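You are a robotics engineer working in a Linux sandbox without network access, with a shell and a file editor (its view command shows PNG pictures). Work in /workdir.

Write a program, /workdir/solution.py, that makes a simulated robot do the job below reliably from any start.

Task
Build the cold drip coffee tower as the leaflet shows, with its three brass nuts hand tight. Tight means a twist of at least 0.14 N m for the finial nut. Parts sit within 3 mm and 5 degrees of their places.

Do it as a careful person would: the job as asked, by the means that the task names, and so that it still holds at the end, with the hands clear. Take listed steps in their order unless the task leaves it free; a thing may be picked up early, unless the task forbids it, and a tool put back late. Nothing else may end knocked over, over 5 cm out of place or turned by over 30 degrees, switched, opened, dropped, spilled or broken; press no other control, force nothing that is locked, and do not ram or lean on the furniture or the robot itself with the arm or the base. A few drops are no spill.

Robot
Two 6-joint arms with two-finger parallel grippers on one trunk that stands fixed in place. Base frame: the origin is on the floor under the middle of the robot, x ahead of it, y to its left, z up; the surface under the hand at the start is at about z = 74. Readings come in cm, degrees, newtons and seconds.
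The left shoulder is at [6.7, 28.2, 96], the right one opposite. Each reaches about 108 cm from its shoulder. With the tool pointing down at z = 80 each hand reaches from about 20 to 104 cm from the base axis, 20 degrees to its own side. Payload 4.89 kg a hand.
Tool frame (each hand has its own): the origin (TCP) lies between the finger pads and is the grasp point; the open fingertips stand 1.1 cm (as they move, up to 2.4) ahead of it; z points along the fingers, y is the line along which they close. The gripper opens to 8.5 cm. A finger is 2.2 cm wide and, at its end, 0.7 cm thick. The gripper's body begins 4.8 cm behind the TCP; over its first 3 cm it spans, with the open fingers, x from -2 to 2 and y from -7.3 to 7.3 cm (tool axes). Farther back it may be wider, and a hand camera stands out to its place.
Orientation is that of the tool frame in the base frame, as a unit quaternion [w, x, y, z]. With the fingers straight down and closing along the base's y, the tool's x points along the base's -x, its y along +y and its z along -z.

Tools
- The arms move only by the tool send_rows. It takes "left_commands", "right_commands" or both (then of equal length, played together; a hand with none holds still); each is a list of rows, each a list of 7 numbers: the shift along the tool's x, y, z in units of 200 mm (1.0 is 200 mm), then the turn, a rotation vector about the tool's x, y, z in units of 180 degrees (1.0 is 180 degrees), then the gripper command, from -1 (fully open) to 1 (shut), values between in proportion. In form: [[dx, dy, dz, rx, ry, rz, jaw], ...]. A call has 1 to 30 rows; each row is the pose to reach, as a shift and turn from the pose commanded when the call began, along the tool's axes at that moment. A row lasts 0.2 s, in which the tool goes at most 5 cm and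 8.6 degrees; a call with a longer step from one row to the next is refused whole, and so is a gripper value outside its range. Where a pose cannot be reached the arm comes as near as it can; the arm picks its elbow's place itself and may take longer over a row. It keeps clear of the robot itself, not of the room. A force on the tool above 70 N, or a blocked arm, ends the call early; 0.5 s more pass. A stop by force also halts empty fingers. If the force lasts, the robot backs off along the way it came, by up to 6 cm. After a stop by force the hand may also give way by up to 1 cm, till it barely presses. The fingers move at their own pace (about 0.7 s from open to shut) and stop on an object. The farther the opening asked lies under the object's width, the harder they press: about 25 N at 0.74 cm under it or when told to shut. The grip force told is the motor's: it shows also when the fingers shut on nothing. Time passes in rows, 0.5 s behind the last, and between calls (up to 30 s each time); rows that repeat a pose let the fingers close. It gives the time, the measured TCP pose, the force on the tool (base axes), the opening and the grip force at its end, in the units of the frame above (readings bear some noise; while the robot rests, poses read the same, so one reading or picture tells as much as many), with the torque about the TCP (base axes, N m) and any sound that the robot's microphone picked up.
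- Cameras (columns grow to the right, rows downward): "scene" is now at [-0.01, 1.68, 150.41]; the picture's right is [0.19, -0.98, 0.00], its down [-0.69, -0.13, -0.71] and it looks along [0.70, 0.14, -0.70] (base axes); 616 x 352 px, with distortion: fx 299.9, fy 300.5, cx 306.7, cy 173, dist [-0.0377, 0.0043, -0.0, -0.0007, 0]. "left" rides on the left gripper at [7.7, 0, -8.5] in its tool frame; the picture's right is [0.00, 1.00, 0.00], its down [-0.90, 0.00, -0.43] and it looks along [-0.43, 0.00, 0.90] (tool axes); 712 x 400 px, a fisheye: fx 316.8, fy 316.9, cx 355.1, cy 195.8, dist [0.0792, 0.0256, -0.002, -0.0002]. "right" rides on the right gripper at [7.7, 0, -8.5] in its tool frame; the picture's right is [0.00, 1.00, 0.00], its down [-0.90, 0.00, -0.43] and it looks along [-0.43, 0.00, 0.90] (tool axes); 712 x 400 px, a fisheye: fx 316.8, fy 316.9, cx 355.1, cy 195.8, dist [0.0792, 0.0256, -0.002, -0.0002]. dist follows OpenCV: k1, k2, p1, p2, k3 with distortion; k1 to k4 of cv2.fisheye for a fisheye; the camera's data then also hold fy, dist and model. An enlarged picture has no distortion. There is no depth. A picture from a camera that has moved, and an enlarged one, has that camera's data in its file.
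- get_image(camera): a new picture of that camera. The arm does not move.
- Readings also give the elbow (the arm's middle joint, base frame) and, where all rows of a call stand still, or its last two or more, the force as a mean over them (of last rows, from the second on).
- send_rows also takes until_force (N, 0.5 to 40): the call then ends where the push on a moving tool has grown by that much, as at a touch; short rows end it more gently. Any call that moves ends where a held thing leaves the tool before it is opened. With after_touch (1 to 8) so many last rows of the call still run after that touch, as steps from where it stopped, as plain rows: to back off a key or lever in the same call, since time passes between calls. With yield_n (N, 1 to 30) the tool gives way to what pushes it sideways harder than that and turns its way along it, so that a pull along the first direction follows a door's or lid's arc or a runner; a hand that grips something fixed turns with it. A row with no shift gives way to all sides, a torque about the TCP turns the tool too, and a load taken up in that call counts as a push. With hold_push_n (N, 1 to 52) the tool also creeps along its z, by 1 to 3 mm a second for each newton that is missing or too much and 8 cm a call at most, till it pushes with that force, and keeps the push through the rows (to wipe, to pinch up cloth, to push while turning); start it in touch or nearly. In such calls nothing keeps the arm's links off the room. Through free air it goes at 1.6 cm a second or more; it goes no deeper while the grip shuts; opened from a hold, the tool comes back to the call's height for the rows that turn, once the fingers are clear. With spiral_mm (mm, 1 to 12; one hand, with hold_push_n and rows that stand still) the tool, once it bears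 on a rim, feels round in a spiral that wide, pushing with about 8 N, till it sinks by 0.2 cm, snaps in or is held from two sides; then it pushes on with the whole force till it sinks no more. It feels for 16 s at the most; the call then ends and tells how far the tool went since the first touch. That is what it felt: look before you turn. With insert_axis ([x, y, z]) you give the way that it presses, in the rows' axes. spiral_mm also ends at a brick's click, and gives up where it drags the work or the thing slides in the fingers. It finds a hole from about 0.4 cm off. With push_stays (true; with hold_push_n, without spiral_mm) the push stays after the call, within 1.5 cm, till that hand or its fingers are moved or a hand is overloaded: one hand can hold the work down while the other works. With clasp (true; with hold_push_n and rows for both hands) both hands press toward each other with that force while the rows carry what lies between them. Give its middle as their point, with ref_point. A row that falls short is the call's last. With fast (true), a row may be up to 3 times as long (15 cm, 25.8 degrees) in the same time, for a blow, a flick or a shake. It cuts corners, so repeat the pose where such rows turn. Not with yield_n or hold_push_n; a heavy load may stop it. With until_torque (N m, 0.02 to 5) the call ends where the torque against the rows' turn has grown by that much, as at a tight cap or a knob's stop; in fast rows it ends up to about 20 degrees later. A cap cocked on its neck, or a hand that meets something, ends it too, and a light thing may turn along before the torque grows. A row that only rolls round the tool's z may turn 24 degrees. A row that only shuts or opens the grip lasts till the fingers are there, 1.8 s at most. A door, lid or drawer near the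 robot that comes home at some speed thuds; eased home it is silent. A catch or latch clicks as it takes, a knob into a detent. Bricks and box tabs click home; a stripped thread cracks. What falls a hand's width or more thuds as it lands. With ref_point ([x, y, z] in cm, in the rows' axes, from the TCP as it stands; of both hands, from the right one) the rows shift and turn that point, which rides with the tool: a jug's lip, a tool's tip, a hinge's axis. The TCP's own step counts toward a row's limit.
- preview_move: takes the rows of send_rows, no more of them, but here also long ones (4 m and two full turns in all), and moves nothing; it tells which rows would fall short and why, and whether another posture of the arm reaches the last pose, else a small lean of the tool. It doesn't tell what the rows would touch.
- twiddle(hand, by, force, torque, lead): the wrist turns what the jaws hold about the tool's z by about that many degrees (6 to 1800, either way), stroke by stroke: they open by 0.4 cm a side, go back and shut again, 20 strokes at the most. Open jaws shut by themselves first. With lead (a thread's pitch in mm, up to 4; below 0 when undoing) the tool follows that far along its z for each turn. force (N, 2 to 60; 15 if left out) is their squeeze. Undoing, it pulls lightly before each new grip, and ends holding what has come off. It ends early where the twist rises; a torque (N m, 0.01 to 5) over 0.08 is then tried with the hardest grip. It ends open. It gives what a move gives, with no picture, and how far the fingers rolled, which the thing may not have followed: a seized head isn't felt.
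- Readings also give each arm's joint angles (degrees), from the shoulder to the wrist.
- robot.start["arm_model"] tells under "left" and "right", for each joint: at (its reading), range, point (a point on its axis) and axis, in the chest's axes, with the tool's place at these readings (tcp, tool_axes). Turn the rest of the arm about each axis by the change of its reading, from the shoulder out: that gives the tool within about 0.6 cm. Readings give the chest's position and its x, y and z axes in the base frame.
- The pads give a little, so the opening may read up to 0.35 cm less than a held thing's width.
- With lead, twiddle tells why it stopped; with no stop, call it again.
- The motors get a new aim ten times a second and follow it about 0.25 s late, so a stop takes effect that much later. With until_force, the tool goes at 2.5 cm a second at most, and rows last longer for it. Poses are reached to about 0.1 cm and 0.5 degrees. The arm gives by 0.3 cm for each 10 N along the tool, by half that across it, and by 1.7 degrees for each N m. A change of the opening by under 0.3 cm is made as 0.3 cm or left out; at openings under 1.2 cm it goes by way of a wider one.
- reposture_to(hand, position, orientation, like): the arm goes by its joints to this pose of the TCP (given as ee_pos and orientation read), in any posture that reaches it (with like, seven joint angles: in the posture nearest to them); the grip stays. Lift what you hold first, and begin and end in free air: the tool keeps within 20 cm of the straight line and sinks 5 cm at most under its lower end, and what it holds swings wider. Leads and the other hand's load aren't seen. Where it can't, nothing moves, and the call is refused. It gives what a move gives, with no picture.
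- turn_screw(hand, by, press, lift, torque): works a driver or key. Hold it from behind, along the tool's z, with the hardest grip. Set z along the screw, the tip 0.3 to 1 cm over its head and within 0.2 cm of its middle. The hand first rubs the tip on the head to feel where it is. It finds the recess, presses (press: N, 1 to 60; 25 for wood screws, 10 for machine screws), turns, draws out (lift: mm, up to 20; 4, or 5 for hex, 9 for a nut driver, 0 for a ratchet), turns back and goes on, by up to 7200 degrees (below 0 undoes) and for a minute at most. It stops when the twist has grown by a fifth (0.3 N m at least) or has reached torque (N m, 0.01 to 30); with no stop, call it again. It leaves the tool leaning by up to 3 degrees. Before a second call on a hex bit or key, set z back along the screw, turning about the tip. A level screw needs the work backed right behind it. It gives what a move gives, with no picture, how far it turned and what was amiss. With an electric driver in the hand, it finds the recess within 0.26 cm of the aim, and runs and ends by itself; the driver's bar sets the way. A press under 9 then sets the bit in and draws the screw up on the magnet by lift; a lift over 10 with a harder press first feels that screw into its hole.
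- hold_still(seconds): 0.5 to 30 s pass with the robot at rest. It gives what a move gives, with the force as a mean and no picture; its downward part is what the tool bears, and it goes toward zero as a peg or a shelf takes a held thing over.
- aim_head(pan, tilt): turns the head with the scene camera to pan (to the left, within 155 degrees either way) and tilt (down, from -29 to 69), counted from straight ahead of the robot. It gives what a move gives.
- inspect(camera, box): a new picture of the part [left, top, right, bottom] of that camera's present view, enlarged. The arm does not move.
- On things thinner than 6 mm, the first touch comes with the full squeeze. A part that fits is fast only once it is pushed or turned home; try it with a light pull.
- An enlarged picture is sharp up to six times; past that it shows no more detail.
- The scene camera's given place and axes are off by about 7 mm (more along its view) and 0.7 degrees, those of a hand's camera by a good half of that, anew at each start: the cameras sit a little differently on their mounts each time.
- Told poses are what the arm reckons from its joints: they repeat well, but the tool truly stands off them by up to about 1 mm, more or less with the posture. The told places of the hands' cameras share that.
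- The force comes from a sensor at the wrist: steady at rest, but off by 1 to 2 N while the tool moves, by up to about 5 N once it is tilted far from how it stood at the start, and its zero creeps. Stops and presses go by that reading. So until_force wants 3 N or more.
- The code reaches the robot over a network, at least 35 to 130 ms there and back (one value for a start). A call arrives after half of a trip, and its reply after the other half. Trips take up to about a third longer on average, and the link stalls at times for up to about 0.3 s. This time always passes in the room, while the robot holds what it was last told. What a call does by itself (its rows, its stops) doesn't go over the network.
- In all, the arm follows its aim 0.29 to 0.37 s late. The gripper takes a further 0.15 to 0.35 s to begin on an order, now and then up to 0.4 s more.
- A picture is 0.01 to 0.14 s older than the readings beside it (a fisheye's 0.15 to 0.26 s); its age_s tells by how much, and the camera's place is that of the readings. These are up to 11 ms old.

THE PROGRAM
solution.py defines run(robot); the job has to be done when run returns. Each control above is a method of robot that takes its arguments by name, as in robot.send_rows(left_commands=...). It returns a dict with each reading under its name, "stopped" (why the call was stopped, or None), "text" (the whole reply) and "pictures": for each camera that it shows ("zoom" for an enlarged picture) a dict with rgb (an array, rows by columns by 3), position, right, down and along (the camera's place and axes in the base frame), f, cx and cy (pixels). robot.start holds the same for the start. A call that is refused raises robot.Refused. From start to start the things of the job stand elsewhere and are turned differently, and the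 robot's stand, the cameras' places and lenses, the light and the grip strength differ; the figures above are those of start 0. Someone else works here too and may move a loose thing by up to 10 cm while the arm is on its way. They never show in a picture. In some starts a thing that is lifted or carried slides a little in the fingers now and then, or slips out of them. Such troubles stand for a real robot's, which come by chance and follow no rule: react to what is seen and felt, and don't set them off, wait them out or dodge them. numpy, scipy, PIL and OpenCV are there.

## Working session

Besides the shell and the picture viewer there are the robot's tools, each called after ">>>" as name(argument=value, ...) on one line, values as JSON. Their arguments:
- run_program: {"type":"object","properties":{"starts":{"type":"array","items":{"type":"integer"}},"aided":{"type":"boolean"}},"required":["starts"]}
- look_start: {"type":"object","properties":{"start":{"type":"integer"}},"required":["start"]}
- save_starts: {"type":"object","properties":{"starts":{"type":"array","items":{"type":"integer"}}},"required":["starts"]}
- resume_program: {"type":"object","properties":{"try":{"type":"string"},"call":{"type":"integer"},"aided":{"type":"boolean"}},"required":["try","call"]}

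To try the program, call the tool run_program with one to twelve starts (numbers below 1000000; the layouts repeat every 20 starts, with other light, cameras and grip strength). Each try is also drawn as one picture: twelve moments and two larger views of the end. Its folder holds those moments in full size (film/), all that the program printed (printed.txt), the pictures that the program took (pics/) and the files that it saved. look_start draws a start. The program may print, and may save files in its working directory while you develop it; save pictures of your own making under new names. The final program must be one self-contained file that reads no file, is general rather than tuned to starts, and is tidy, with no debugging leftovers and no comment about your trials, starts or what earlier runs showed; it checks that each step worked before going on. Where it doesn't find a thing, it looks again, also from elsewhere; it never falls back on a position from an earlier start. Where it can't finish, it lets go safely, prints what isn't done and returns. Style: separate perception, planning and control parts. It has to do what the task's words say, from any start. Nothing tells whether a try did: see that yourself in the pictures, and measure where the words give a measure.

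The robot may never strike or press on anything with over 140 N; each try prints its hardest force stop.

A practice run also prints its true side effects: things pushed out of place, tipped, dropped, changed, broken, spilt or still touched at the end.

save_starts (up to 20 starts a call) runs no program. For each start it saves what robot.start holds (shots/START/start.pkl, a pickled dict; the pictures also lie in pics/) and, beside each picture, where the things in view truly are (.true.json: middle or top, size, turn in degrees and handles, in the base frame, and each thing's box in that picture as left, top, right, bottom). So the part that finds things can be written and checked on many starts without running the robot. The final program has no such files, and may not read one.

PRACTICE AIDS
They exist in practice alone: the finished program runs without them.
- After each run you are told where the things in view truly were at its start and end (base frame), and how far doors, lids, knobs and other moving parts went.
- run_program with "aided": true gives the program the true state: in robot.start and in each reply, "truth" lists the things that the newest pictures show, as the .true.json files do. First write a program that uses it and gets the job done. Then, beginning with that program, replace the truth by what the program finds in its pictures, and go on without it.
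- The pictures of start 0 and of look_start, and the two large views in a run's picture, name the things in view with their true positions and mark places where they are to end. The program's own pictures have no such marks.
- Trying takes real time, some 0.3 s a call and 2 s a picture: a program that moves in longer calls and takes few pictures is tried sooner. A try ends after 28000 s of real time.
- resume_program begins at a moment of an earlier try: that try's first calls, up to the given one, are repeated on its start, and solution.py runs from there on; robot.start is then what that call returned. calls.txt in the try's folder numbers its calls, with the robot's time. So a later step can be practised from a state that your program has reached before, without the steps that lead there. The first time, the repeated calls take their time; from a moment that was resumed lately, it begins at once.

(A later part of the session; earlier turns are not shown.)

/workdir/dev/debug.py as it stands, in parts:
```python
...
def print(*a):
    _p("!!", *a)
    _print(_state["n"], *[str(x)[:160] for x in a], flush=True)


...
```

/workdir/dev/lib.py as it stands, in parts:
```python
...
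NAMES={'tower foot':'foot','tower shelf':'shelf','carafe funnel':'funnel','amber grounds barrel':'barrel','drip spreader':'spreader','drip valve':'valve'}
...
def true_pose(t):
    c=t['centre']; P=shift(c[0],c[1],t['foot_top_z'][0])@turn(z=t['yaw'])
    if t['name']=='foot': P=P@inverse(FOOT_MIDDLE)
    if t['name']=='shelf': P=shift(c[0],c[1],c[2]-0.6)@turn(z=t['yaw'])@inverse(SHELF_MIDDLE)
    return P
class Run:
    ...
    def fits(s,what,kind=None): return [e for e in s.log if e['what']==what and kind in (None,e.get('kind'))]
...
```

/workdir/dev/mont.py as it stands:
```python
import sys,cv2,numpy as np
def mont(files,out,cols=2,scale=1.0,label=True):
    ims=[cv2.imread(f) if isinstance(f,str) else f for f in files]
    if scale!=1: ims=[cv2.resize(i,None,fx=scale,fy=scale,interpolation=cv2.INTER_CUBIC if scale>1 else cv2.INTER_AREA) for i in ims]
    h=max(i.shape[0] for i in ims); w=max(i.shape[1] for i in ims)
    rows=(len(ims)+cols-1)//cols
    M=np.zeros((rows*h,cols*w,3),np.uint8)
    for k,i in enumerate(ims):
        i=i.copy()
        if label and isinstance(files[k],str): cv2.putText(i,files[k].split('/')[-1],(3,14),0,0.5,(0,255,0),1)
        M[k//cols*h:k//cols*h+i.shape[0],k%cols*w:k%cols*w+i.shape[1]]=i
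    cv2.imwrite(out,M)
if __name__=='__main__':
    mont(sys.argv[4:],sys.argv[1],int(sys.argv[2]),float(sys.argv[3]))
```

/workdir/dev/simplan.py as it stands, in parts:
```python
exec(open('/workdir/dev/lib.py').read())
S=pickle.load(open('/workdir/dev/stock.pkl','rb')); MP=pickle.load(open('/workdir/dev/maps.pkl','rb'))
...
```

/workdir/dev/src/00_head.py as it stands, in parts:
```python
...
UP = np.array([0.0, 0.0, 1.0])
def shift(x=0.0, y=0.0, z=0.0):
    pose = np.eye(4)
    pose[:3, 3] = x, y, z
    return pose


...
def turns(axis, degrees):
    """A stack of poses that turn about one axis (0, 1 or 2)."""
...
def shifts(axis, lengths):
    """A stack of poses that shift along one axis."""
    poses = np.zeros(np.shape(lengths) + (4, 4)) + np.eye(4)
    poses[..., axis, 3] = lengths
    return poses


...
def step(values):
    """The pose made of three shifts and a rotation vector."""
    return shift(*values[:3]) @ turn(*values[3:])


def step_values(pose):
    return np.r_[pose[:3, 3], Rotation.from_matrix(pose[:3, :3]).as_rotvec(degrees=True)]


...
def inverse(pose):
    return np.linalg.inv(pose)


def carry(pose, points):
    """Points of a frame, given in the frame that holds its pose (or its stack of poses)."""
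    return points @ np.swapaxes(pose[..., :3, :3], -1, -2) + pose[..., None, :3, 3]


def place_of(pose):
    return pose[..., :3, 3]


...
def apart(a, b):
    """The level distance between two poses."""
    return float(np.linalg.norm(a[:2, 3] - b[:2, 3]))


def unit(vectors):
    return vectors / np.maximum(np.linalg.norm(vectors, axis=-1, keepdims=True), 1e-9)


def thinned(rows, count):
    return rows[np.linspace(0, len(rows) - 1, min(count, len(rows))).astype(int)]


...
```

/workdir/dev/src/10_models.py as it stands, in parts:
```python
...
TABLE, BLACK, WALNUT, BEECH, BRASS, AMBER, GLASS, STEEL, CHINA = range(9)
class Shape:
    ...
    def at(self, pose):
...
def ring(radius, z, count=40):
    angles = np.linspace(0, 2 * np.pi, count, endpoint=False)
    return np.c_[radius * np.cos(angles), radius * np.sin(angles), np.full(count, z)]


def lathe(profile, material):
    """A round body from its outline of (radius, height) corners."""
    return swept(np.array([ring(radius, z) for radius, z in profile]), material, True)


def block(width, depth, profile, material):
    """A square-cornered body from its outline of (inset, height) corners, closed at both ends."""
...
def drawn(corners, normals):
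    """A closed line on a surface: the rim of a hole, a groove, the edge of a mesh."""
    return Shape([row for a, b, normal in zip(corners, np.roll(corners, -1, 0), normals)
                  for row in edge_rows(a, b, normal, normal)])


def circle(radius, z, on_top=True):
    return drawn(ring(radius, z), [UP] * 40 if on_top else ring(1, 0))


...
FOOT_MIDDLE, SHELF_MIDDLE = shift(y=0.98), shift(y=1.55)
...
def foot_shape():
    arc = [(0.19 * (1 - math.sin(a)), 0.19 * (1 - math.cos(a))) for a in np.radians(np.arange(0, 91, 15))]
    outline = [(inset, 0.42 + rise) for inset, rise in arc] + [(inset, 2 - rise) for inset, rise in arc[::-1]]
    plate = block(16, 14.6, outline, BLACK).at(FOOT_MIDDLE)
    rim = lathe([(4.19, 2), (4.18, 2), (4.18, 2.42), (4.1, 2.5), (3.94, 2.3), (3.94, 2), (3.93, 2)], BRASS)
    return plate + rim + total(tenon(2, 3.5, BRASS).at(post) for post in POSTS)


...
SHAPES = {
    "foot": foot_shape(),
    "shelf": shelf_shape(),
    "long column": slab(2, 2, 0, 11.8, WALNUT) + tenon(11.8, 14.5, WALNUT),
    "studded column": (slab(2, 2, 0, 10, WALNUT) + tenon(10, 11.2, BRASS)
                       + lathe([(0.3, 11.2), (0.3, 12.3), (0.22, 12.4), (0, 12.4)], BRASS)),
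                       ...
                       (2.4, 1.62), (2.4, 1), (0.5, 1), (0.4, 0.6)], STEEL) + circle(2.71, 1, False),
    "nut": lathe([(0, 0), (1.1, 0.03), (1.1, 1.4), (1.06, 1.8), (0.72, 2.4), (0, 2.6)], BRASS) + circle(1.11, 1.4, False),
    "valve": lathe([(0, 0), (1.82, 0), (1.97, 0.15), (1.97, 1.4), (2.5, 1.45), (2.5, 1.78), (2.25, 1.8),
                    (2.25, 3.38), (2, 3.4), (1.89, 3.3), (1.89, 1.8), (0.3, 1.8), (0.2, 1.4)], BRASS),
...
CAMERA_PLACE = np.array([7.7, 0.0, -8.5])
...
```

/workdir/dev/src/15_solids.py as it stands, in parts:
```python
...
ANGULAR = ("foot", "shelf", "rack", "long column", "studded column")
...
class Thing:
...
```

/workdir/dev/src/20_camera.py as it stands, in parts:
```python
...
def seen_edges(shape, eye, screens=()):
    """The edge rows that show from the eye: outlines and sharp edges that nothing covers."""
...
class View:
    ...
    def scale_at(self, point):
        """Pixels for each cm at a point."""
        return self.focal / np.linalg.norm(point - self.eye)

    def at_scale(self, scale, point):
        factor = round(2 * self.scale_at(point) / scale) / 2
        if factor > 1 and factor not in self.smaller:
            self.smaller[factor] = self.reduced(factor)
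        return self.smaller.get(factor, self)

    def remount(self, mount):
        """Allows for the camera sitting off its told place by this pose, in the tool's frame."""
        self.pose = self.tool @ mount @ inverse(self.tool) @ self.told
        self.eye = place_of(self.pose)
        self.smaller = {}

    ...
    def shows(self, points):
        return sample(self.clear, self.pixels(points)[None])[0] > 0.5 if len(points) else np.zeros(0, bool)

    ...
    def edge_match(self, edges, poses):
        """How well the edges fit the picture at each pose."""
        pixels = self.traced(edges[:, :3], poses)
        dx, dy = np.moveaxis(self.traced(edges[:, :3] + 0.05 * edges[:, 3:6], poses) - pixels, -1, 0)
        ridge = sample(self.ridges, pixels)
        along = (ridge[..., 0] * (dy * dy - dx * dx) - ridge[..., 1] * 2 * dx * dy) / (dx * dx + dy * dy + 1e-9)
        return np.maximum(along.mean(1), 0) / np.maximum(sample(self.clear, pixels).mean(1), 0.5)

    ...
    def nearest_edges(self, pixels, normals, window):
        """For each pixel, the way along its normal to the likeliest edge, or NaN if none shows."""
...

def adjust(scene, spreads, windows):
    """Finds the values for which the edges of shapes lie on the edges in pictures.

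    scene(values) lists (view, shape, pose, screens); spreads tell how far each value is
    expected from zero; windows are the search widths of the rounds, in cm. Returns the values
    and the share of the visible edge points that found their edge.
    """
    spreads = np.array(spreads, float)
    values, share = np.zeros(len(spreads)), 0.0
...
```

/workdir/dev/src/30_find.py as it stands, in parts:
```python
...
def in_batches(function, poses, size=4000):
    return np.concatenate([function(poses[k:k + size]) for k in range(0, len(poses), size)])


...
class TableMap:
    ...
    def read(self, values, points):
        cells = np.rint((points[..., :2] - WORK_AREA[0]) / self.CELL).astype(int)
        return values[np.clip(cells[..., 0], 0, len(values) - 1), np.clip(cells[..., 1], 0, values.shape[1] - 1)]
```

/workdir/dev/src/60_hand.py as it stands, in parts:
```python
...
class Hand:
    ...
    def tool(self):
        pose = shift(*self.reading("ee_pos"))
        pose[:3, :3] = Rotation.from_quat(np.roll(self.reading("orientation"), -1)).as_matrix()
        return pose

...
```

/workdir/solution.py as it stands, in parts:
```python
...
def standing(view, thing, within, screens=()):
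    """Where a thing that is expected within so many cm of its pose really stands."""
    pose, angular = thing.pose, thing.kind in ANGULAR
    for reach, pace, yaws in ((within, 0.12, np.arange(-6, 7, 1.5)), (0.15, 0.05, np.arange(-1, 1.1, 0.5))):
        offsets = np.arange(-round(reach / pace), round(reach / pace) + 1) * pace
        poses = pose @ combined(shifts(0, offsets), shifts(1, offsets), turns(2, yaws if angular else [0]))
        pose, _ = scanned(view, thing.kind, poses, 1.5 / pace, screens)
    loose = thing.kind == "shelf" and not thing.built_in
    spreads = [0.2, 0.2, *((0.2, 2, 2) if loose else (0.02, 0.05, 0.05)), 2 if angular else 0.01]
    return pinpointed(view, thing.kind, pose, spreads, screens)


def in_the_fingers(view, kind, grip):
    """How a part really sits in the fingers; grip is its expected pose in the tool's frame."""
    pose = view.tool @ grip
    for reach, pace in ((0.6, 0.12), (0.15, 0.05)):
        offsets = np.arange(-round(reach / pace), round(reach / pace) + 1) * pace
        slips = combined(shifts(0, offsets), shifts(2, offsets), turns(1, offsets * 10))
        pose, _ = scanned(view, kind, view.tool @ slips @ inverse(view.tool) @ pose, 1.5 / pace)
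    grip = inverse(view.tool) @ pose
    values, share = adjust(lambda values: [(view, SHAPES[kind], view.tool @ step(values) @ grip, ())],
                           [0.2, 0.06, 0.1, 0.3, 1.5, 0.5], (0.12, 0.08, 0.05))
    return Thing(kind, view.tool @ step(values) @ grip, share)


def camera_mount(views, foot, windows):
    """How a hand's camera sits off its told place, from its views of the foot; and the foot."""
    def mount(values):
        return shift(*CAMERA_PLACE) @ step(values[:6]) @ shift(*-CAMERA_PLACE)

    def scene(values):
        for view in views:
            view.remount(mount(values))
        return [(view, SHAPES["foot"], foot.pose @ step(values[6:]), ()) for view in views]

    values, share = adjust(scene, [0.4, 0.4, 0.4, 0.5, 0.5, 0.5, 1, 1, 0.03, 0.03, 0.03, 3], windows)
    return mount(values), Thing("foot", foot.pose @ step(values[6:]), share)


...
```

View /tmp/o.png

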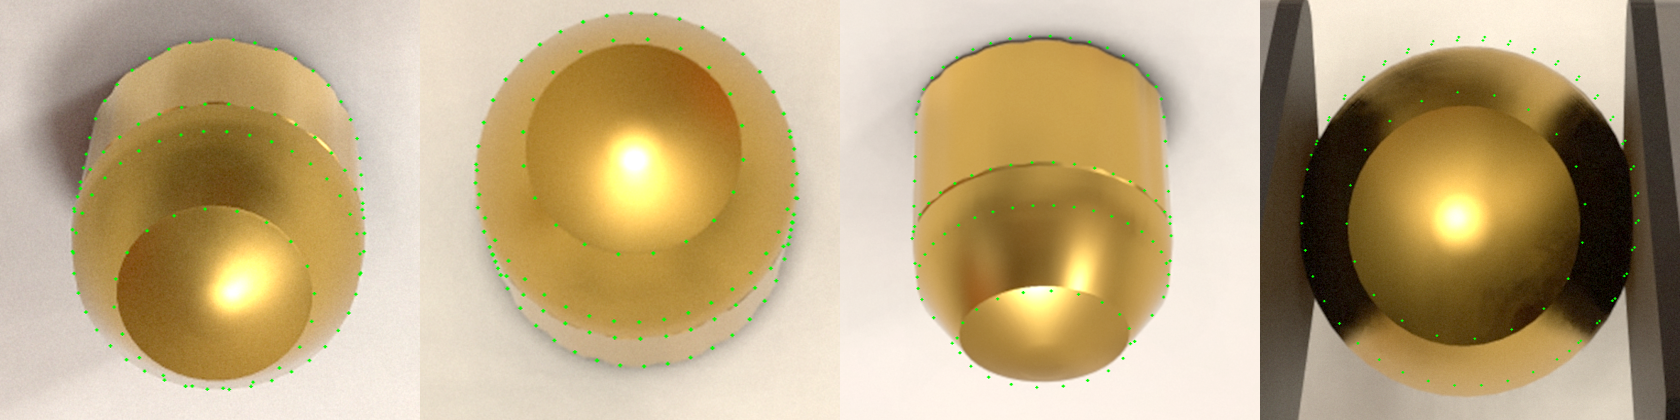

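```bash
cd /workdir/dev/src && python - <<'E'
s=open('10_models.py').read()
old=s[s.index('    "nut": lathe'):s.index('    "valve": lathe')]
s=s.replace(old,'''    "nut": (lathe([(0, 0), (1.08, 0.02), (1.08, 1.4), (1.06, 1.7), (1, 1.9), (0.695, 2.38), (0, 2.6)], BRASS)
            + circle(1.095, 1.4, False)),
''')
s=s.replace('''    plate = block(16, 14.6, outline, BLACK).at(FOOT_MIDDLE)
''','''    corners = np.array([(7.96, -7.26, 1.94), (7.96, 7.26, 1.94), (-7.96, 7.26, 1.94), (-7.96, -7.26, 1.94)])
    plate = (block(16, 14.6, outline, BLACK) + drawn(corners, ring(1, 0, 4) - 0.1 * UP)).at(FOOT_MIDDLE)
''')
open('10_models.py','w').write(s)

s=open('20_camera.py').read()
s=s[:s.index('def adjust(')]+'''def adjust(scene, spreads, windows, values=None, doubt=0.01):
    """Finds the values for which the edges of shapes lie on the edges in pictures.

    scene(values) lists (view, shape, pose, screens). The spreads tell how far each value is
    expected from zero, and the doubt how far a whole picture may mislead. The windows are the
    search widths of the rounds. Returns the values and the share of the edges that were found.
    """
    spreads = np.array(spreads, float)
    values, share = np.zeros(len(spreads)) if values is None else np.array(values, float), 0.0
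    for window in windows:
        matches, worths, shown = [], [], 0
        for view, shape, pose, screens in scene(values):
            back, scale = inverse(pose), view.scale_at(place_of(pose))
            edges = seen_edges(shape, carry(back, view.eye[None])[0], [carry(back, s) for s in screens])
            edges = edges[view.shows(carry(pose, edges[:, :3]))]
            points = carry(pose, edges[:, :3])
            pixels, normals = view.pixels(points), view.normals(points, edges[:, 3:6] @ pose[:3, :3].T)
            offsets = view.nearest_edges(pixels, normals, max(2, round(window * scale))) if len(edges) else np.zeros(0)
            good = ~np.isnan(offsets)
            matches.append((edges[good, :3], normals[good], (pixels * normals).sum(1)[good] + offsets[good], scale))
            worths.append(np.full(good.sum(), 1 / max(len(edges), 40)))
            shown += len(edges)

        def misses(trial):
            return np.concatenate([((view.pixels(carry(pose, points)) * normals).sum(1) - aims) / scale
                                   for (view, _, pose, _), (points, normals, aims, scale) in zip(scene(trial), matches)])

        miss = misses(values)
        if len(miss) < 8:
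            return values, 0.0
        slopes = np.column_stack([(misses(values + 1e-3 * row) - miss) / 1e-3 for row in np.eye(len(values))])
        change = np.zeros(len(values))
        for _ in range(6):
            rest = miss + slopes @ change
            width = max(0.02, 1.2 * np.median(np.abs(rest)))
            weights = np.concatenate(worths) / doubt ** 2 / (1 + (rest / width) ** 2)
            normal = slopes.T @ (slopes * weights[:, None]) + np.diag(spreads ** -2)
            change = -np.linalg.solve(normal, slopes.T @ (weights * miss) + values / spreads ** 2)
        values = values + change
        share = (np.abs(miss + slopes @ change) < 0.04).sum() / max(shown, 40)
    return values, share
'''
open('20_camera.py','w').write(s)
E
cat > 35_measure.py <<'E'


def screens_of(things):
    return [carry(thing.pose, SHAPES[thing.kind].triangles) for thing in things]


def lattice(*axes):
    """Every row of one value from each axis."""
    return np.stack(np.meshgrid(*axes, indexing="ij"), -1).reshape(-1, len(axes))


def either_way(reach, pace):
    return np.arange(-round(reach / pace), round(reach / pace) + 1) * pace


def edge_scores(view, kind, likely, poses, scale, screens=()):
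    """How well a kind of thing's edges fit a picture at some poses near a likely one."""
    back = inverse(likely)
    edges = seen_edges(SHAPES[kind], carry(back, view.eye[None])[0], [carry(back, screen) for screen in screens])
    edges = thinned(edges[view.shows(carry(likely, edges[:, :3]))], 240)
    if len(edges) < 10:
        return np.zeros(len(poses))
    small = view.at_scale(scale, place_of(likely))
    return in_batches(lambda some: small.edge_match(edges, some), poses)


def standing(view, thing, within, screens=()):
    """Where a thing that is expected within so many cm of its pose really stands."""
    pose, angular = thing.pose, thing.kind in ANGULAR
    stages = [(within, 0.12, 6, 1.5)] * (within > 0.3) + [(min(within, 0.25), 0.05, 1.5, 0.5)]
    for reach, pace, swing, notch in stages:
        x, y, yaw = lattice(either_way(reach, pace), either_way(reach, pace), either_way(swing * angular, notch)).T
        poses = pose @ shifts(0, x) @ shifts(1, y) @ turns(2, yaw)
        scores = edge_scores(view, thing.kind, pose, poses, 1.5 / pace, screens)
        pose = poses[np.argmax(scores * (1 - 0.15 * (x * x + y * y) / reach ** 2))]
    loose = thing.kind == "shelf" and not thing.built_in
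    spreads = [0.2, 0.2, *((0.2, 2, 2) if loose else (0.01, 0.01, 0.01)), 2 if angular else 0.01]
    values, share = adjust(lambda values: [(view, SHAPES[thing.kind], pose @ step(values), screens)],
                           spreads, (0.2, 0.12) * loose + (0.08, 0.05))
    return Thing(thing.kind, pose @ step(values), share)


def in_the_fingers(view, kind, grip):
    """How a part really sits in the fingers; grip is its expected pose in the tool's frame.

    It may sit a little aside or turned, and it may have slid down.
    """
    pads = view.tool @ shift(z=1.2)
    hold = inverse(pads) @ view.tool @ grip
    x, tilt, sunk = lattice(either_way(0.25, 0.05), either_way(4, 1), np.arange(-0.1, 2.0, 0.05)).T
    poses = shifts(2, -sunk) @ pads @ shifts(0, x) @ turns(1, tilt) @ hold
    odds = 0.015 * (x / 0.1) ** 2 + 0.012 * tilt ** 2 + 0.08 * np.minimum(sunk / 0.2, 1) ** 2
    best = np.argmax(edge_scores(view, kind, view.tool @ grip, poses, 30) * np.exp(-odds))
    slid = shift(z=-sunk[best] * (sunk[best] > 0.12))
    values, share = adjust(lambda values: [(view, SHAPES[kind], shift(z=values[6]) @ slid @ pads @ step(values[:6]) @ hold, ())],
                           [0.08, 0.05, 0.01, 0.2, 0.8, 0.4, 0.05], (0.08, 0.05),
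                           [x[best], 0, 0, 0, tilt[best], 0, -sunk[best] - slid[2, 3]])
    return Thing(kind, shift(z=values[6]) @ slid @ pads @ step(values[:6]) @ hold, share)


def camera_mount(views, foot, windows):
    """How a hand's camera sits off its told place, from its views of the foot; and the foot."""
    def mount(values):
        return shift(*CAMERA_PLACE) @ step(values[:6]) @ shift(*-CAMERA_PLACE)

    def scene(values):
        for view in views:
            view.remount(mount(values))
        return [(view, SHAPES["foot"], foot.pose @ step(values[6:]), ()) for view in views]

    values, share = adjust(scene, [0.4, 0.4, 0.4, 0.5, 0.5, 0.5, 1, 1, 0.03, 0.03, 0.03, 3], windows)
    return mount(values), Thing("foot", foot.pose @ step(values[6:]), share)
E
cat > /workdir/dev/evheld.py <<'E'
exec(open('/workdir/dev/lib.py').read())
import collections
R=collections.defaultdict(list)
for a in sys.argv[1:]:
    run,s=map(int,a.split(':')); r=Run(run,s)
    for e in r.fits('held'):
        v=r.view(e['n']); grip=inverse(v.tool)@e['prior']; t=in_the_fingers(v,e['kind'],grip)
        d=place_of(t.pose-e['prior']); xa=unit(np.cross(v.tool[:3,1],UP)); tl=step_values(inverse(v.tool)@t.pose@inverse(grip))[4]
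        R[e['kind']].append(f"{s}#{e['n']}({d@xa:.2f},{d[2]:.2f},{tl:.1f}|{t.score:.2f})".replace('0.','.'))
for k in R: print(k,' '.join(R[k]))
E
cd /workdir; python dev/evheld.py 15:1 15:3 15:17 15:11
```

```text
filter disc 1#52(.04,.01,.0|.89) 1#266(-.05,-.01,.1|.84) 3#196(-.01,.01,.1|.79) 17#221(-.01,-.00,.0|.82)
carafe 1#101(.01,-.00,-.1|.41) 3#78(.08,.02,-.2|.64) 17#91(.05,.01,-.3|.65) 11#61(.00,-.02,-.3|.59)
funnel 1#118(-.03,.01,-.4|.90) 3#94(-.02,.00,.0|.91) 17#109(-.05,.01,-.3|.82) 11#79(-.06,-.04,.4|.91)
long column 1#138(-.02,.03,.3|.82) 1#156(.06,.03,.0|.63) 1#173(.01,.02,.1|.60) 1#183(.00,-.00,.0|.95) 3#111(.00,.01,.0|.94) 3#128(-.02,.03,.3|.91) 3#144(-.03,-.00,.1|.59) 17#127(.01,.01,.1|.89) 17#146(-.00,.00,.1|.84) 17#164(.02,.00,.1|.77) 11#96(-.10,-.03,-.0|.79) 11#105(-.17,-.00,.7|.89) 11#113(-.18,-.01,.8|.91)
shelf 1#231(.09,.04,-.2|.85) 1#373(-.03,.02,.6|.67) 3#162(.06,.03,-.3|.79) 3#333(.07,.02,.3|.81) 17#185(-.03,-.00,.1|.72) 17#335(-.10,.02,-.3|.73)
filter holder 1#247(-.01,.01,.1|.72) 3#181(-.04,-.03,.4|.64) 17#201(-.03,-.00,-.2|.80)
barrel 1#284(.05,-.70,-.7|.71) 3#213(.09,.01,-.5|.72) 17#240(.04,.01,-.3|.58)
spreader 1#303(-.05,-.01,-.1|.82) 3#231(.02,.01,-.2|.87) 3#241(.03,.01,.3|.91) 17#257(-.01,-.01,.1|.77)
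studded column 1#319(.04,.02,-.0|.59) 1#334(.04,.04,.3|.75) 1#351(.05,-.28,.2|.79) 3#257(.04,.01,-.1|.76) 3#276(-.04,-.00,.2|.79) 3#295(.09,.04,-.2|.70) 17#276(.02,-.09,.6|.74) 17#294(-.05,-.14,1.0|.75) 17#312(-.03,-.04,-.0|.71)
nut 1#390(.06,.01,.1|.85) 1#427(.05,.01,.1|.84) 3#350(.08,-.13,.2|.87) 3#371(.05,-.02,.1|1.00) 3#386(.15,-.21,-.1|.76) 3#403(.03,-.01,-.1|1.00) 3#419(.04,-.14,.1|.71) 17#63(-.04,.00,-.1|.84) 17#353(.08,.00,-.2|.83) 17#373(-.05,-.02,.1|.79) 17#396(-.01,-.04,-.3|.90) 17#416(.01,-.01,-.3|.82)
valve 3#440(.05,.01,.1|.66) 17#439(-.02,-.01,.3|.61)
water glass 3#456(.01,-.04,-.2|.46) 17#456(-.29,-.86,1.6|.47) 17#471(-.01,-.03,.3|.34)
lid 3#473(-.00,-.02,.1|.94) 17#488(-.01,.00,.0|.88)
```

```bash
cd /workdir && cat > dev/evcal.py <<'E'
exec(open('/workdir/dev/lib.py').read())
def tpose(views,name):
    for v in views:
        for t in v.truth or []:
            if NAMES.get(t['name'],t['name'])==name: return true_pose(dict(t,name=name))
for a in sys.argv[1:]:
    run,s=map(int,a.split(':')); r=Run(run,s)
    for e in r.fits('mount'):
        vs=[r.view(n) for n in e['ns']]; T=tpose(vs,'foot')
        m,f=camera_mount(vs,Thing('foot',e['prior']),(1.5,1.0,0.6,0.4,0.25,0.15,0.1,0.07))
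        cm=lambda m: step_values(shift(*-CAMERA_PLACE)@m@shift(*CAMERA_PLACE)).round(2)
        per=[standing(v,f,1.0) for v in vs]
        print(s,vs[0].hand[0],'old',cm(e['mount']),place_of(e['pose']-T).round(2),'new',cm(m),place_of(f.pose-T).round(2),round(f.score,2),' '.join(f'{apart(p.pose,f.pose):.2f}/{p.score:.2f}' for p in per).replace('0.','.'))
E
python dev/evcal.py 15:1 15:3 15:17 15:11 14:1 14:17 | sed -E 's/ +/ /g'
```

```text
1 r old [-0.15 -0.1 0.04 0.25 0.08 0.15] [-0.01 0.18 0.06] new [-0.16 -0.14 0.07 0.19 0.11 0.09] [0.01 0.18 0.02] 0.58 .01/.65 .04/.69 .09/.59 .01/.68 .01/.68
1 l old [ 0.28 0.2 -0.06 -0.2 0.03 0.42] [0.14 0.09 0.06] new [ 0.28 0.18 -0.07 -0.19 0.03 0.27] [0.14 0.09 0.06] 0.64 .00/.65 .02/.66 .01/.64 .01/.68 .01/.64
3 r old [-0.01 -0.07 0.26 -0.11 -0.15 -0.15] [-0.02 0.13 0.01] new [-0.01 -0.07 0.25 -0.12 -0.14 -0.11] [-0.02 0.13 0. ] 0.68 .01/.68 .00/.72 .02/.69 .02/.69 .01/.66
3 l old [ 0.35 0.41 0.29 -0.18 0.11 0.04] [ 0.06 0.08 -0.01] new [ 0.35 0.4 0.27 -0.19 0.11 0.02] [0.06 0.08 0. ] 0.65 .01/.60 .02/.61 .01/.68 .02/.70 .01/.63
17 r old [ 0.03 0.57 0.38 0.09 0.38 -0.07] [0.05 0.01 0.02] new [ 0.05 0.51 0.37 -0. 0.37 -0.06] [ 0.06 -0. 0. ] 0.6 .03/.64 .03/.59 .02/.64 .03/.75 .00/.64
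17 l old [-0.03 -0.55 0.17 0.18 0.17 0.04] [ 0.08 -0.02 0.05] new [-0.03 -0.55 0.17 0.18 0.18 0.04] [ 0.08 -0.02 0.04] 0.63 .01/.61 .00/.62 .02/.59 .01/.67 .01/.64
11 r old [ 0.79 -0.02 -0.77 0.35 -0.39 -0.21] [-0.04 -0.1 -0.06] new [ 0.68 -0.02 -0.83 0.34 -0.25 -0.18] [-0.03 -0.1 -0.01] 0.66 .04/.68 .01/.70 .01/.67 .04/.67 .03/.65
11 l old [ 0.81 0.19 -0.57 -0.33 -0.13 -0.1 ] [-0.18 0.02 -0.09] new [ 0.79 0.21 -0.58 -0.31 -0.1 -0.08] [-0.17 0.02 -0.07] 0.58 .00/.65 .05/.73 .03/.79 .04/.60 .04/.67
1 r old [-0.14 -0.14 0.03 0.19 0.06 0.03] [-0.02 0.18 0.07] new [-0.16 -0.16 0.08 0.14 0.1 0.2 ] [-0.01 0.18 0.02] 0.6 .00/.63 .02/.69 .11/.63 .03/.67 .01/.67
1 l old [ 0.24 0.26 -0.05 -0.1 0.13 0.53] [0.13 0.1 0.04] new [ 0.27 0.2 -0.06 -0.17 0.05 0.34] [0.14 0.1 0.07] 0.59 .00/.63 .04/.65 .03/.63 .03/.68 .04/.65
1 r old [-0.19 -0.13 0.03 0.2 0.16 0.14] [-0.02 0.18 0.05] new [-0.17 -0.14 0.01 0.2 0.13 0.08] [-0.02 0.18 0.07] 0.68 .01/.69 .01/.72 .02/.70 .02/.68 .01/.64
1 l old [ 0.22 0.16 -0.05 -0.25 0.13 0.42] [0.11 0.08 0.03] new [ 0.23 0.15 -0.06 -0.24 0.1 0.25] [0.12 0.08 0.05] 0.62 .00/.69 .01/.72 .07/.65 .02/.66 .06/.65
17 r old [ 0.1 0.54 0.34 0.06 0.27 -0.14] [ 0.02 -0. 0.08] new [ 0.12 0.46 0.37 -0.05 0.3 -0.11] [ 0.06 -0.02 0.01] 0.64 .01/.64 .06/.58 .03/.62 .02/.74 .01/.64
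17 l old [-0.06 -0.55 0.16 0.19 0.22 0.08] [ 0.08 -0.02 0.05] new [-0.05 -0.55 0.14 0.19 0.21 0.03] [ 0.07 -0.02 0.07] 0.63 .01/.62 .01/.62 .01/.61 .01/.68 .00/.63
17 r old [ 0.12 0.56 0.33 0.08 0.23 -0.07] [0.02 0.04 0.1 ] new [ 0.12 0.55 0.34 0.06 0.23 -0.04] [0.02 0.04 0.09] 0.65 .01/.61 .01/.64 .02/.64 .02/.66 .01/.65
17 l old [-0.16 -0.5 0.18 0.25 0.4 0.03] [ 0.08 -0.01 -0. ] new [-0.15 -0.49 0.13 0.27 0.37 0.08] [0.07 0. 0.04] 0.6 .03/.60 .02/.66 .08/.66 .03/.65 .01/.64
```

```bash
cd /workdir; wc -l dev/src/*.py dev/*.py; cat dev/build.sh; cat dev/src/00_head.py dev/src/10_models.py
```

```text
   132 dev/src/00_head.py
   185 dev/src/10_models.py
    64 dev/src/15_solids.py
   251 dev/src/20_camera.py
   178 dev/src/30_find.py
    72 dev/src/35_measure.py
    78 dev/src/40_arm.py
   102 dev/src/45_room.py
   166 dev/src/50_grasp.py
    96 dev/src/55_tow.py
    78 dev/src/58_steps.py
    94 dev/src/60_hand.py
   257 dev/src/70_job.py
   122 dev/base.py
   123 dev/debug.py
    37 dev/dimfit.py
     9 dev/e1.py
    13 dev/evcal.py
    10 dev/evheld.py
    34 dev/fitround.py
    50 dev/lib.py
    84 dev/meas.py
    14 dev/mont.py
    11 dev/show.py
    37 dev/simplan.py
  2297 total
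cd /workdir; if [ "$1" = final ]; then cat dev/src/*.py > solution.py; else cat dev/src/*.py dev/debug.py > solution.py; fi; python -c "exec(open('solution.py').read())" && wc -l solution.py
"""Builds the cold drip coffee tower in the order of its leaflet.

Parts of this file: geometry, part models, perception, planning, control, the job.
Lengths are in cm, angles in degrees, and a pose is a 4 x 4 matrix in the base frame.
"""
import copy
import itertools
import math
from dataclasses import dataclass, replace
from functools import cached_property

import cv2
import numpy as np
from scipy.optimize import linear_sum_assignment
from scipy.spatial.transform import Rotation

# ======================================================================================
# Geometry
# ======================================================================================

HANDS = ("left", "right")
TABLE_Z = 74.0
UP = np.array([0.0, 0.0, 1.0])


def shift(x=0.0, y=0.0, z=0.0):
    pose = np.eye(4)
    pose[:3, 3] = x, y, z
    return pose


def turn(x=0.0, y=0.0, z=0.0):
    """The pose that turns by this rotation vector."""
    pose = np.eye(4)
    pose[:3, :3] = cv2.Rodrigues(np.radians([x, y, z]))[0]
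    return pose


def turns(axis, degrees):
    """A stack of poses that turn about one axis (0, 1 or 2)."""
    angles = np.radians(degrees)
    poses = np.zeros(np.shape(angles) + (4, 4)) + np.eye(4)
    i, j = (axis + 1) % 3, (axis + 2) % 3
    poses[..., i, i] = poses[..., j, j] = np.cos(angles)
    poses[..., j, i], poses[..., i, j] = np.sin(angles), -np.sin(angles)
    return poses


def shifts(axis, lengths):
    """A stack of poses that shift along one axis."""
    poses = np.zeros(np.shape(lengths) + (4, 4)) + np.eye(4)
    poses[..., axis, 3] = lengths
    return poses


def combined(*stacks):
    """Every product of one pose from each stack."""
    poses = np.eye(4)[None]
    for stack in stacks:
        poses = (poses[:, None] @ stack).reshape(-1, 4, 4)
    return poses


def step(values):
    """The pose made of three shifts and a rotation vector."""
    return shift(*values[:3]) @ turn(*values[3:])


def step_values(pose):
    return np.r_[pose[:3, 3], Rotation.from_matrix(pose[:3, :3]).as_rotvec(degrees=True)]


def between(a, b, share):
    return a @ step(share * step_values(inverse(a) @ b))


def inverse(pose):
    return np.linalg.inv(pose)


def carry(pose, points):
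    """Points of a frame, given in the frame that holds its pose (or its stack of poses)."""
    return points @ np.swapaxes(pose[..., :3, :3], -1, -2) + pose[..., None, :3, 3]


def place_of(pose):
    return pose[..., :3, 3]


def yaw_of(pose):
    return math.degrees(math.atan2(pose[1, 0], pose[0, 0]))


def tilt_of(pose):
    return math.degrees(math.acos(np.clip(pose[2, 2], -1, 1)))


def level(pose):
    """The upright pose at the same place and yaw."""
    return shift(*place_of(pose)) @ turn(z=yaw_of(pose))


def apart(a, b):
    """The level distance between two poses."""
    return float(np.linalg.norm(a[:2, 3] - b[:2, 3]))


def unit(vectors):
    return vectors / np.maximum(np.linalg.norm(vectors, axis=-1, keepdims=True), 1e-9)


def thinned(rows, count):
    return rows[np.linspace(0, len(rows) - 1, min(count, len(rows))).astype(int)]


def pointing_down(yaw=0.0, pitch=0.0):
    """Tool turn: fingers down, leaning by pitch toward the heading yaw, camera behind them."""
    return turn(z=yaw) @ turn(y=180 - pitch)


class Mishap(Exception):
    """The job can't go on."""


class Setback(Exception):
    """A step didn't go as planned, but may be planned anew once the thing concerned is found."""

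    def __init__(self, what, thing=None):
        super().__init__(what)
        self.thing = thing


# ======================================================================================
# Part models
# ======================================================================================

TABLE, BLACK, WALNUT, BEECH, BRASS, AMBER, GLASS, STEEL, CHINA = range(9)


class Shape:
    """What a camera can see of a solid: points on its edges and faces, and its triangles.

    An edge row holds a point, the edge's direction, the normals of its two faces and
    whether it is sharp. A face row holds a point, its normal, its material and its area.
    """

    def __init__(self, edges=(), faces=(), triangles=()):
        self.edges = np.array(edges, float).reshape(-1, 13)
        self.faces = np.array(faces, float).reshape(-1, 8)
        self.triangles = np.array(triangles, float).reshape(-1, 3, 3)

    def __add__(self, other):
        return Shape(np.r_[self.edges, other.edges], np.r_[self.faces, other.faces],
                     np.r_[self.triangles, other.triangles])

    def at(self, pose):
        edges, faces, rot = self.edges.copy(), self.faces.copy(), pose[:3, :3]
        edges[:, :12] = (edges[:, :12].reshape(-1, 3) @ rot.T).reshape(-1, 12)
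        faces[:, :6] = (faces[:, :6].reshape(-1, 3) @ rot.T).reshape(-1, 6)
        edges[:, :3] += place_of(pose)
        faces[:, :3] += place_of(pose)
        return Shape(edges, faces, carry(pose, self.triangles))


def spread(a, b, spacing):
    count = max(1, round(np.linalg.norm(b - a) / spacing))
    return [a + (b - a) * (k + 0.5) / count for k in range(count)]


def edge_rows(a, b, first, second, sharp=True, spacing=0.3):
    return [np.r_[point, unit(b - a), first, second, sharp] for point in spread(a, b, spacing)]


def swept(rings, material, smooth):
    """The skin over a stack of closed rings of corners, listed from the underside on."""
    edges, faces, triangles, see_through = [], [], [], material in (GLASS, AMBER)
    lower, upper = rings[:-1], rings[1:]
    lower_next, upper_next = np.roll(lower, -1, 1), np.roll(upper, -1, 1)
    normals = unit(np.cross(upper_next - lower, upper - lower_next))
    for i, j in np.ndindex(normals.shape[:2]):
        a, b, c, d, normal = lower[i, j], lower_next[i, j], upper_next[i, j], upper[i, j], normals[i, j]
        if i and j % max(1, round(0.2 / max(np.linalg.norm(b - a), 0.02))) == 0:
            before = -normal if see_through else normals[i - 1, j]
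            edges += edge_rows(a, b, before, normal, before @ normal < 0.95)
        if abs(normal[2]) < 0.95:
            edges += edge_rows(a, d, normals[i, j - 1], normal, not smooth)
        if not see_through:
            triangles += [(a, b, c), (a, c, d)]
        if not smooth or j % 2:
            lines = spread(np.r_[a, b], np.r_[d, c], 1.0)
            for line in lines:
                points = spread(line[:3], line[3:], 0.8)
                area = np.linalg.norm(line[3:] - line[:3]) * np.linalg.norm(d - a) * (1 + smooth)
                faces += [np.r_[p, normal, material, area / len(lines) / len(points)] for p in points]
    return Shape(edges, faces, triangles)


def ring(radius, z, count=40):
    angles = np.linspace(0, 2 * np.pi, count, endpoint=False)
    return np.c_[radius * np.cos(angles), radius * np.sin(angles), np.full(count, z)]


def lathe(profile, material):
    """A round body from its outline of (radius, height) corners."""
    return swept(np.array([ring(radius, z) for radius, z in profile]), material, True)


def block(width, depth, profile, material):
    """A square-cornered body from its outline of (inset, height) corners, closed at both ends."""
    signs = np.array([[1, -1], [1, 1], [-1, 1], [-1, -1]])
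    halves = [(0, 0, profile[0][1])] + [(width / 2 - e, depth / 2 - e, z) for e, z in profile]
    halves.append((0, 0, profile[-1][1]))
    rings = [np.c_[signs * (x, y), np.full(4, z)] for x, y, z in halves]
    return swept(np.array(rings), material, False)


def slab(width, depth, low, high, material):
    return block(width, depth, [(0, low), (0, high)], material)


def drawn(corners, normals):
    """A closed line on a surface: the rim of a hole, a groove, the edge of a mesh."""
    return Shape([row for a, b, normal in zip(corners, np.roll(corners, -1, 0), normals)
                  for row in edge_rows(a, b, normal, normal)])


def circle(radius, z, on_top=True):
    return drawn(ring(radius, z), [UP] * 40 if on_top else ring(1, 0))


def rectangle(x0, y0, x1, y1, z=0.0):
    return drawn(np.array([(x0, y0, z), (x1, y0, z), (x1, y1, z), (x0, y1, z)]), [UP] * 4)


def tenon(low, high, material):
    return block(1.0, 1.0, [(0, low), (0, high - 0.25), (0.11, high)], material)


def total(shapes):
    return sum(shapes, Shape())


# The foot and the shelves have their origin on the tower's axis; the columns stand round it.
POSTS = [shift(0, 6.25), shift(-5.41, -3.125), shift(5.41, -3.125)]
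FOOT_MIDDLE, SHELF_MIDDLE = shift(y=0.98), shift(y=1.55)
RACK_SEATS = [("long column" if y > 0 else "studded column", shift(x, y, 1.0))
              for y in (3.0, -3.0) for x in (-5.2, 0.0, 5.2)]


def foot_shape():
    arc = [(0.19 * (1 - math.sin(a)), 0.19 * (1 - math.cos(a))) for a in np.radians(np.arange(0, 91, 15))]
    outline = [(inset, 0.42 + rise) for inset, rise in arc] + [(inset, 2 - rise) for inset, rise in arc[::-1]]
    corners = np.array([(7.96, -7.26, 1.94), (7.96, 7.26, 1.94), (-7.96, 7.26, 1.94), (-7.96, -7.26, 1.94)])
    plate = (block(16, 14.6, outline, BLACK) + drawn(corners, ring(1, 0, 4) - 0.1 * UP)).at(FOOT_MIDDLE)
    rim = lathe([(4.19, 2), (4.18, 2), (4.18, 2.42), (4.1, 2.5), (3.94, 2.3), (3.94, 2), (3.93, 2)], BRASS)
    return plate + rim + total(tenon(2, 3.5, BRASS).at(post) for post in POSTS)


def shelf_shape():
    shape = slab(14.4, 13, 0, 1.2, WALNUT).at(SHELF_MIDDLE)
    shape.faces = shape.faces[np.hypot(shape.faces[:, 0], shape.faces[:, 1]) > 2.3]
    return shape + circle(2.07, 1.2) + total(rectangle(-0.59, -0.59, 0.59, 0.59, 1.2).at(post) for post in POSTS)


SHAPES = {
    "foot": foot_shape(),
    "shelf": shelf_shape(),
    "long column": slab(2, 2, 0, 11.8, WALNUT) + tenon(11.8, 14.5, WALNUT),
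    "studded column": (slab(2, 2, 0, 10, WALNUT) + tenon(10, 11.2, BRASS)
                       + lathe([(0.3, 11.2), (0.3, 12.3), (0.22, 12.4), (0, 12.4)], BRASS)),
    "carafe": (lathe([(0, 0), (3.8, 0.05), (3.8, 3), (2.38, 5.95)], GLASS)
               + lathe([(2.38, 7.3), (2.38, 7.95), (2.05, 7.95), (2.05, 7.3)], GLASS)
               + lathe([(2.38, 5.95), (2.6, 5.95), (2.6, 7.3), (2.38, 7.3), (2.38, 5.95)], BEECH)),
    "funnel": lathe([(0, 0), (1.85, 0), (1.97, 0.12), (1.97, 0.9), (2.7, 0.9), (2.7, 2), (2.4, 2),
                     (0.5, 0.9), (0.5, 0)], CHINA),
    "filter holder": lathe([(0, 0), (1.82, 0), (1.97, 0.15), (1.97, 1.5), (3, 1.55), (3, 3.08), (2.77, 3.1),
                            (2.65, 2.98), (2.65, 1.9), (0.4, 1.9), (0.3, 1.4)], BLACK) + circle(3.01, 1.9, False),
    "filter disc": lathe([(0, 0), (2.47, 0), (2.57, 0.1), (2.57, 0.3), (2.47, 0.4), (0.6, 0.4), (0.6, 2.1),
                          (0.5, 2.2), (0, 2.2)], STEEL) + circle(2.2, 0.4),
    "barrel": lathe([(2.3, 0), (2.6, 0), (2.6, 5.78), (2.3, 5.78), (2.3, 0), (2.6, 0)], AMBER),
    "spreader": lathe([(0, 0), (2.1, 0), (2.2, 0.1), (2.2, 0.7), (2.7, 0.75), (2.7, 1.68), (2.48, 1.7),
                       (2.4, 1.62), (2.4, 1), (0.5, 1), (0.4, 0.6)], STEEL) + circle(2.71, 1, False),
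    "nut": (lathe([(0, 0), (1.08, 0.02), (1.08, 1.4), (1.06, 1.7), (1, 1.9), (0.695, 2.38), (0, 2.6)], BRASS)
            + circle(1.095, 1.4, False)),
    "valve": lathe([(0, 0), (1.82, 0), (1.97, 0.15), (1.97, 1.4), (2.5, 1.45), (2.5, 1.78), (2.25, 1.8),
                    (2.25, 3.38), (2, 3.4), (1.89, 3.3), (1.89, 1.8), (0.3, 1.8), (0.2, 1.4)], BRASS),
    "water glass": lathe([(0, 0), (1.78, 0), (1.78, 1.8), (2.95, 2.95), (2.95, 9), (2.64, 9), (2.64, 2.95)], GLASS),
    "lid": (lathe([(0, 0), (2.4, 0), (2.52, 0.12), (2.52, 0.8), (2.85, 0.8), (2.95, 0.9), (2.95, 1.3),
                   (2.85, 1.4), (0, 1.4)], WALNUT) + lathe([(0.8, 1.4), (0.8, 2.6), (0.6, 2.8), (0, 2.8)], BRASS)),
}
SHAPES["rack"] = slab(15.6, 11, 0, 1, BEECH) + total(SHAPES[kind].at(seat) for kind, seat in RACK_SEATS)


CAMERA_PLACE = np.array([7.7, 0.0, -8.5])
WIDE_OPEN = 8.5


def finger_reach(opening):
    """How far the fingertips stand ahead of the TCP."""
    return float(np.interp(opening, [2.0, 3.4, 5.3, 6.5, 8.5], [2.45, 2.4, 2.1, 1.9, 1.1]))


def finger_spheres(opening):
    """Spheres (x, y, z, radius) that fill the finger on the tool's +y side and its links."""
    pad, tip = opening / 2, finger_reach(opening)
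    end = [(x, pad + 0.38, tip - 0.38, 0.38) for x in (-0.72, 0, 0.72)]
    shaft = [(x, pad + 0.7, tip - back, 0.72) for x in (-0.5, 0.5) for back in (1.2, 1.9, 2.6, 3.3)]
    links = np.linspace((0, pad + 1.6, tip - 5.2, 1.6), (0, 5.2, -7.8, 2.0), 4)
    return np.array(end + shaft + list(links))


def hand_spheres(opening):
    """Spheres that fill the gripper, its camera and its mount, in the tool's frame."""
    finger = finger_spheres(opening)
    body = [(0, -2, -6.8, 2.1), (0, 2, -6.8, 2.1), (-3.6, 0, -10, 2.2), (5, 0, -11, 1.8), (8.1, 0, -9.8, 2.2),
            (0, 0, -12.5, 4.3), (0, 0, -16.5, 4.3), (0, 0, -20.5, 4.5)]
    return np.r_[finger, finger * (1, -1, 1, 1), body]
```

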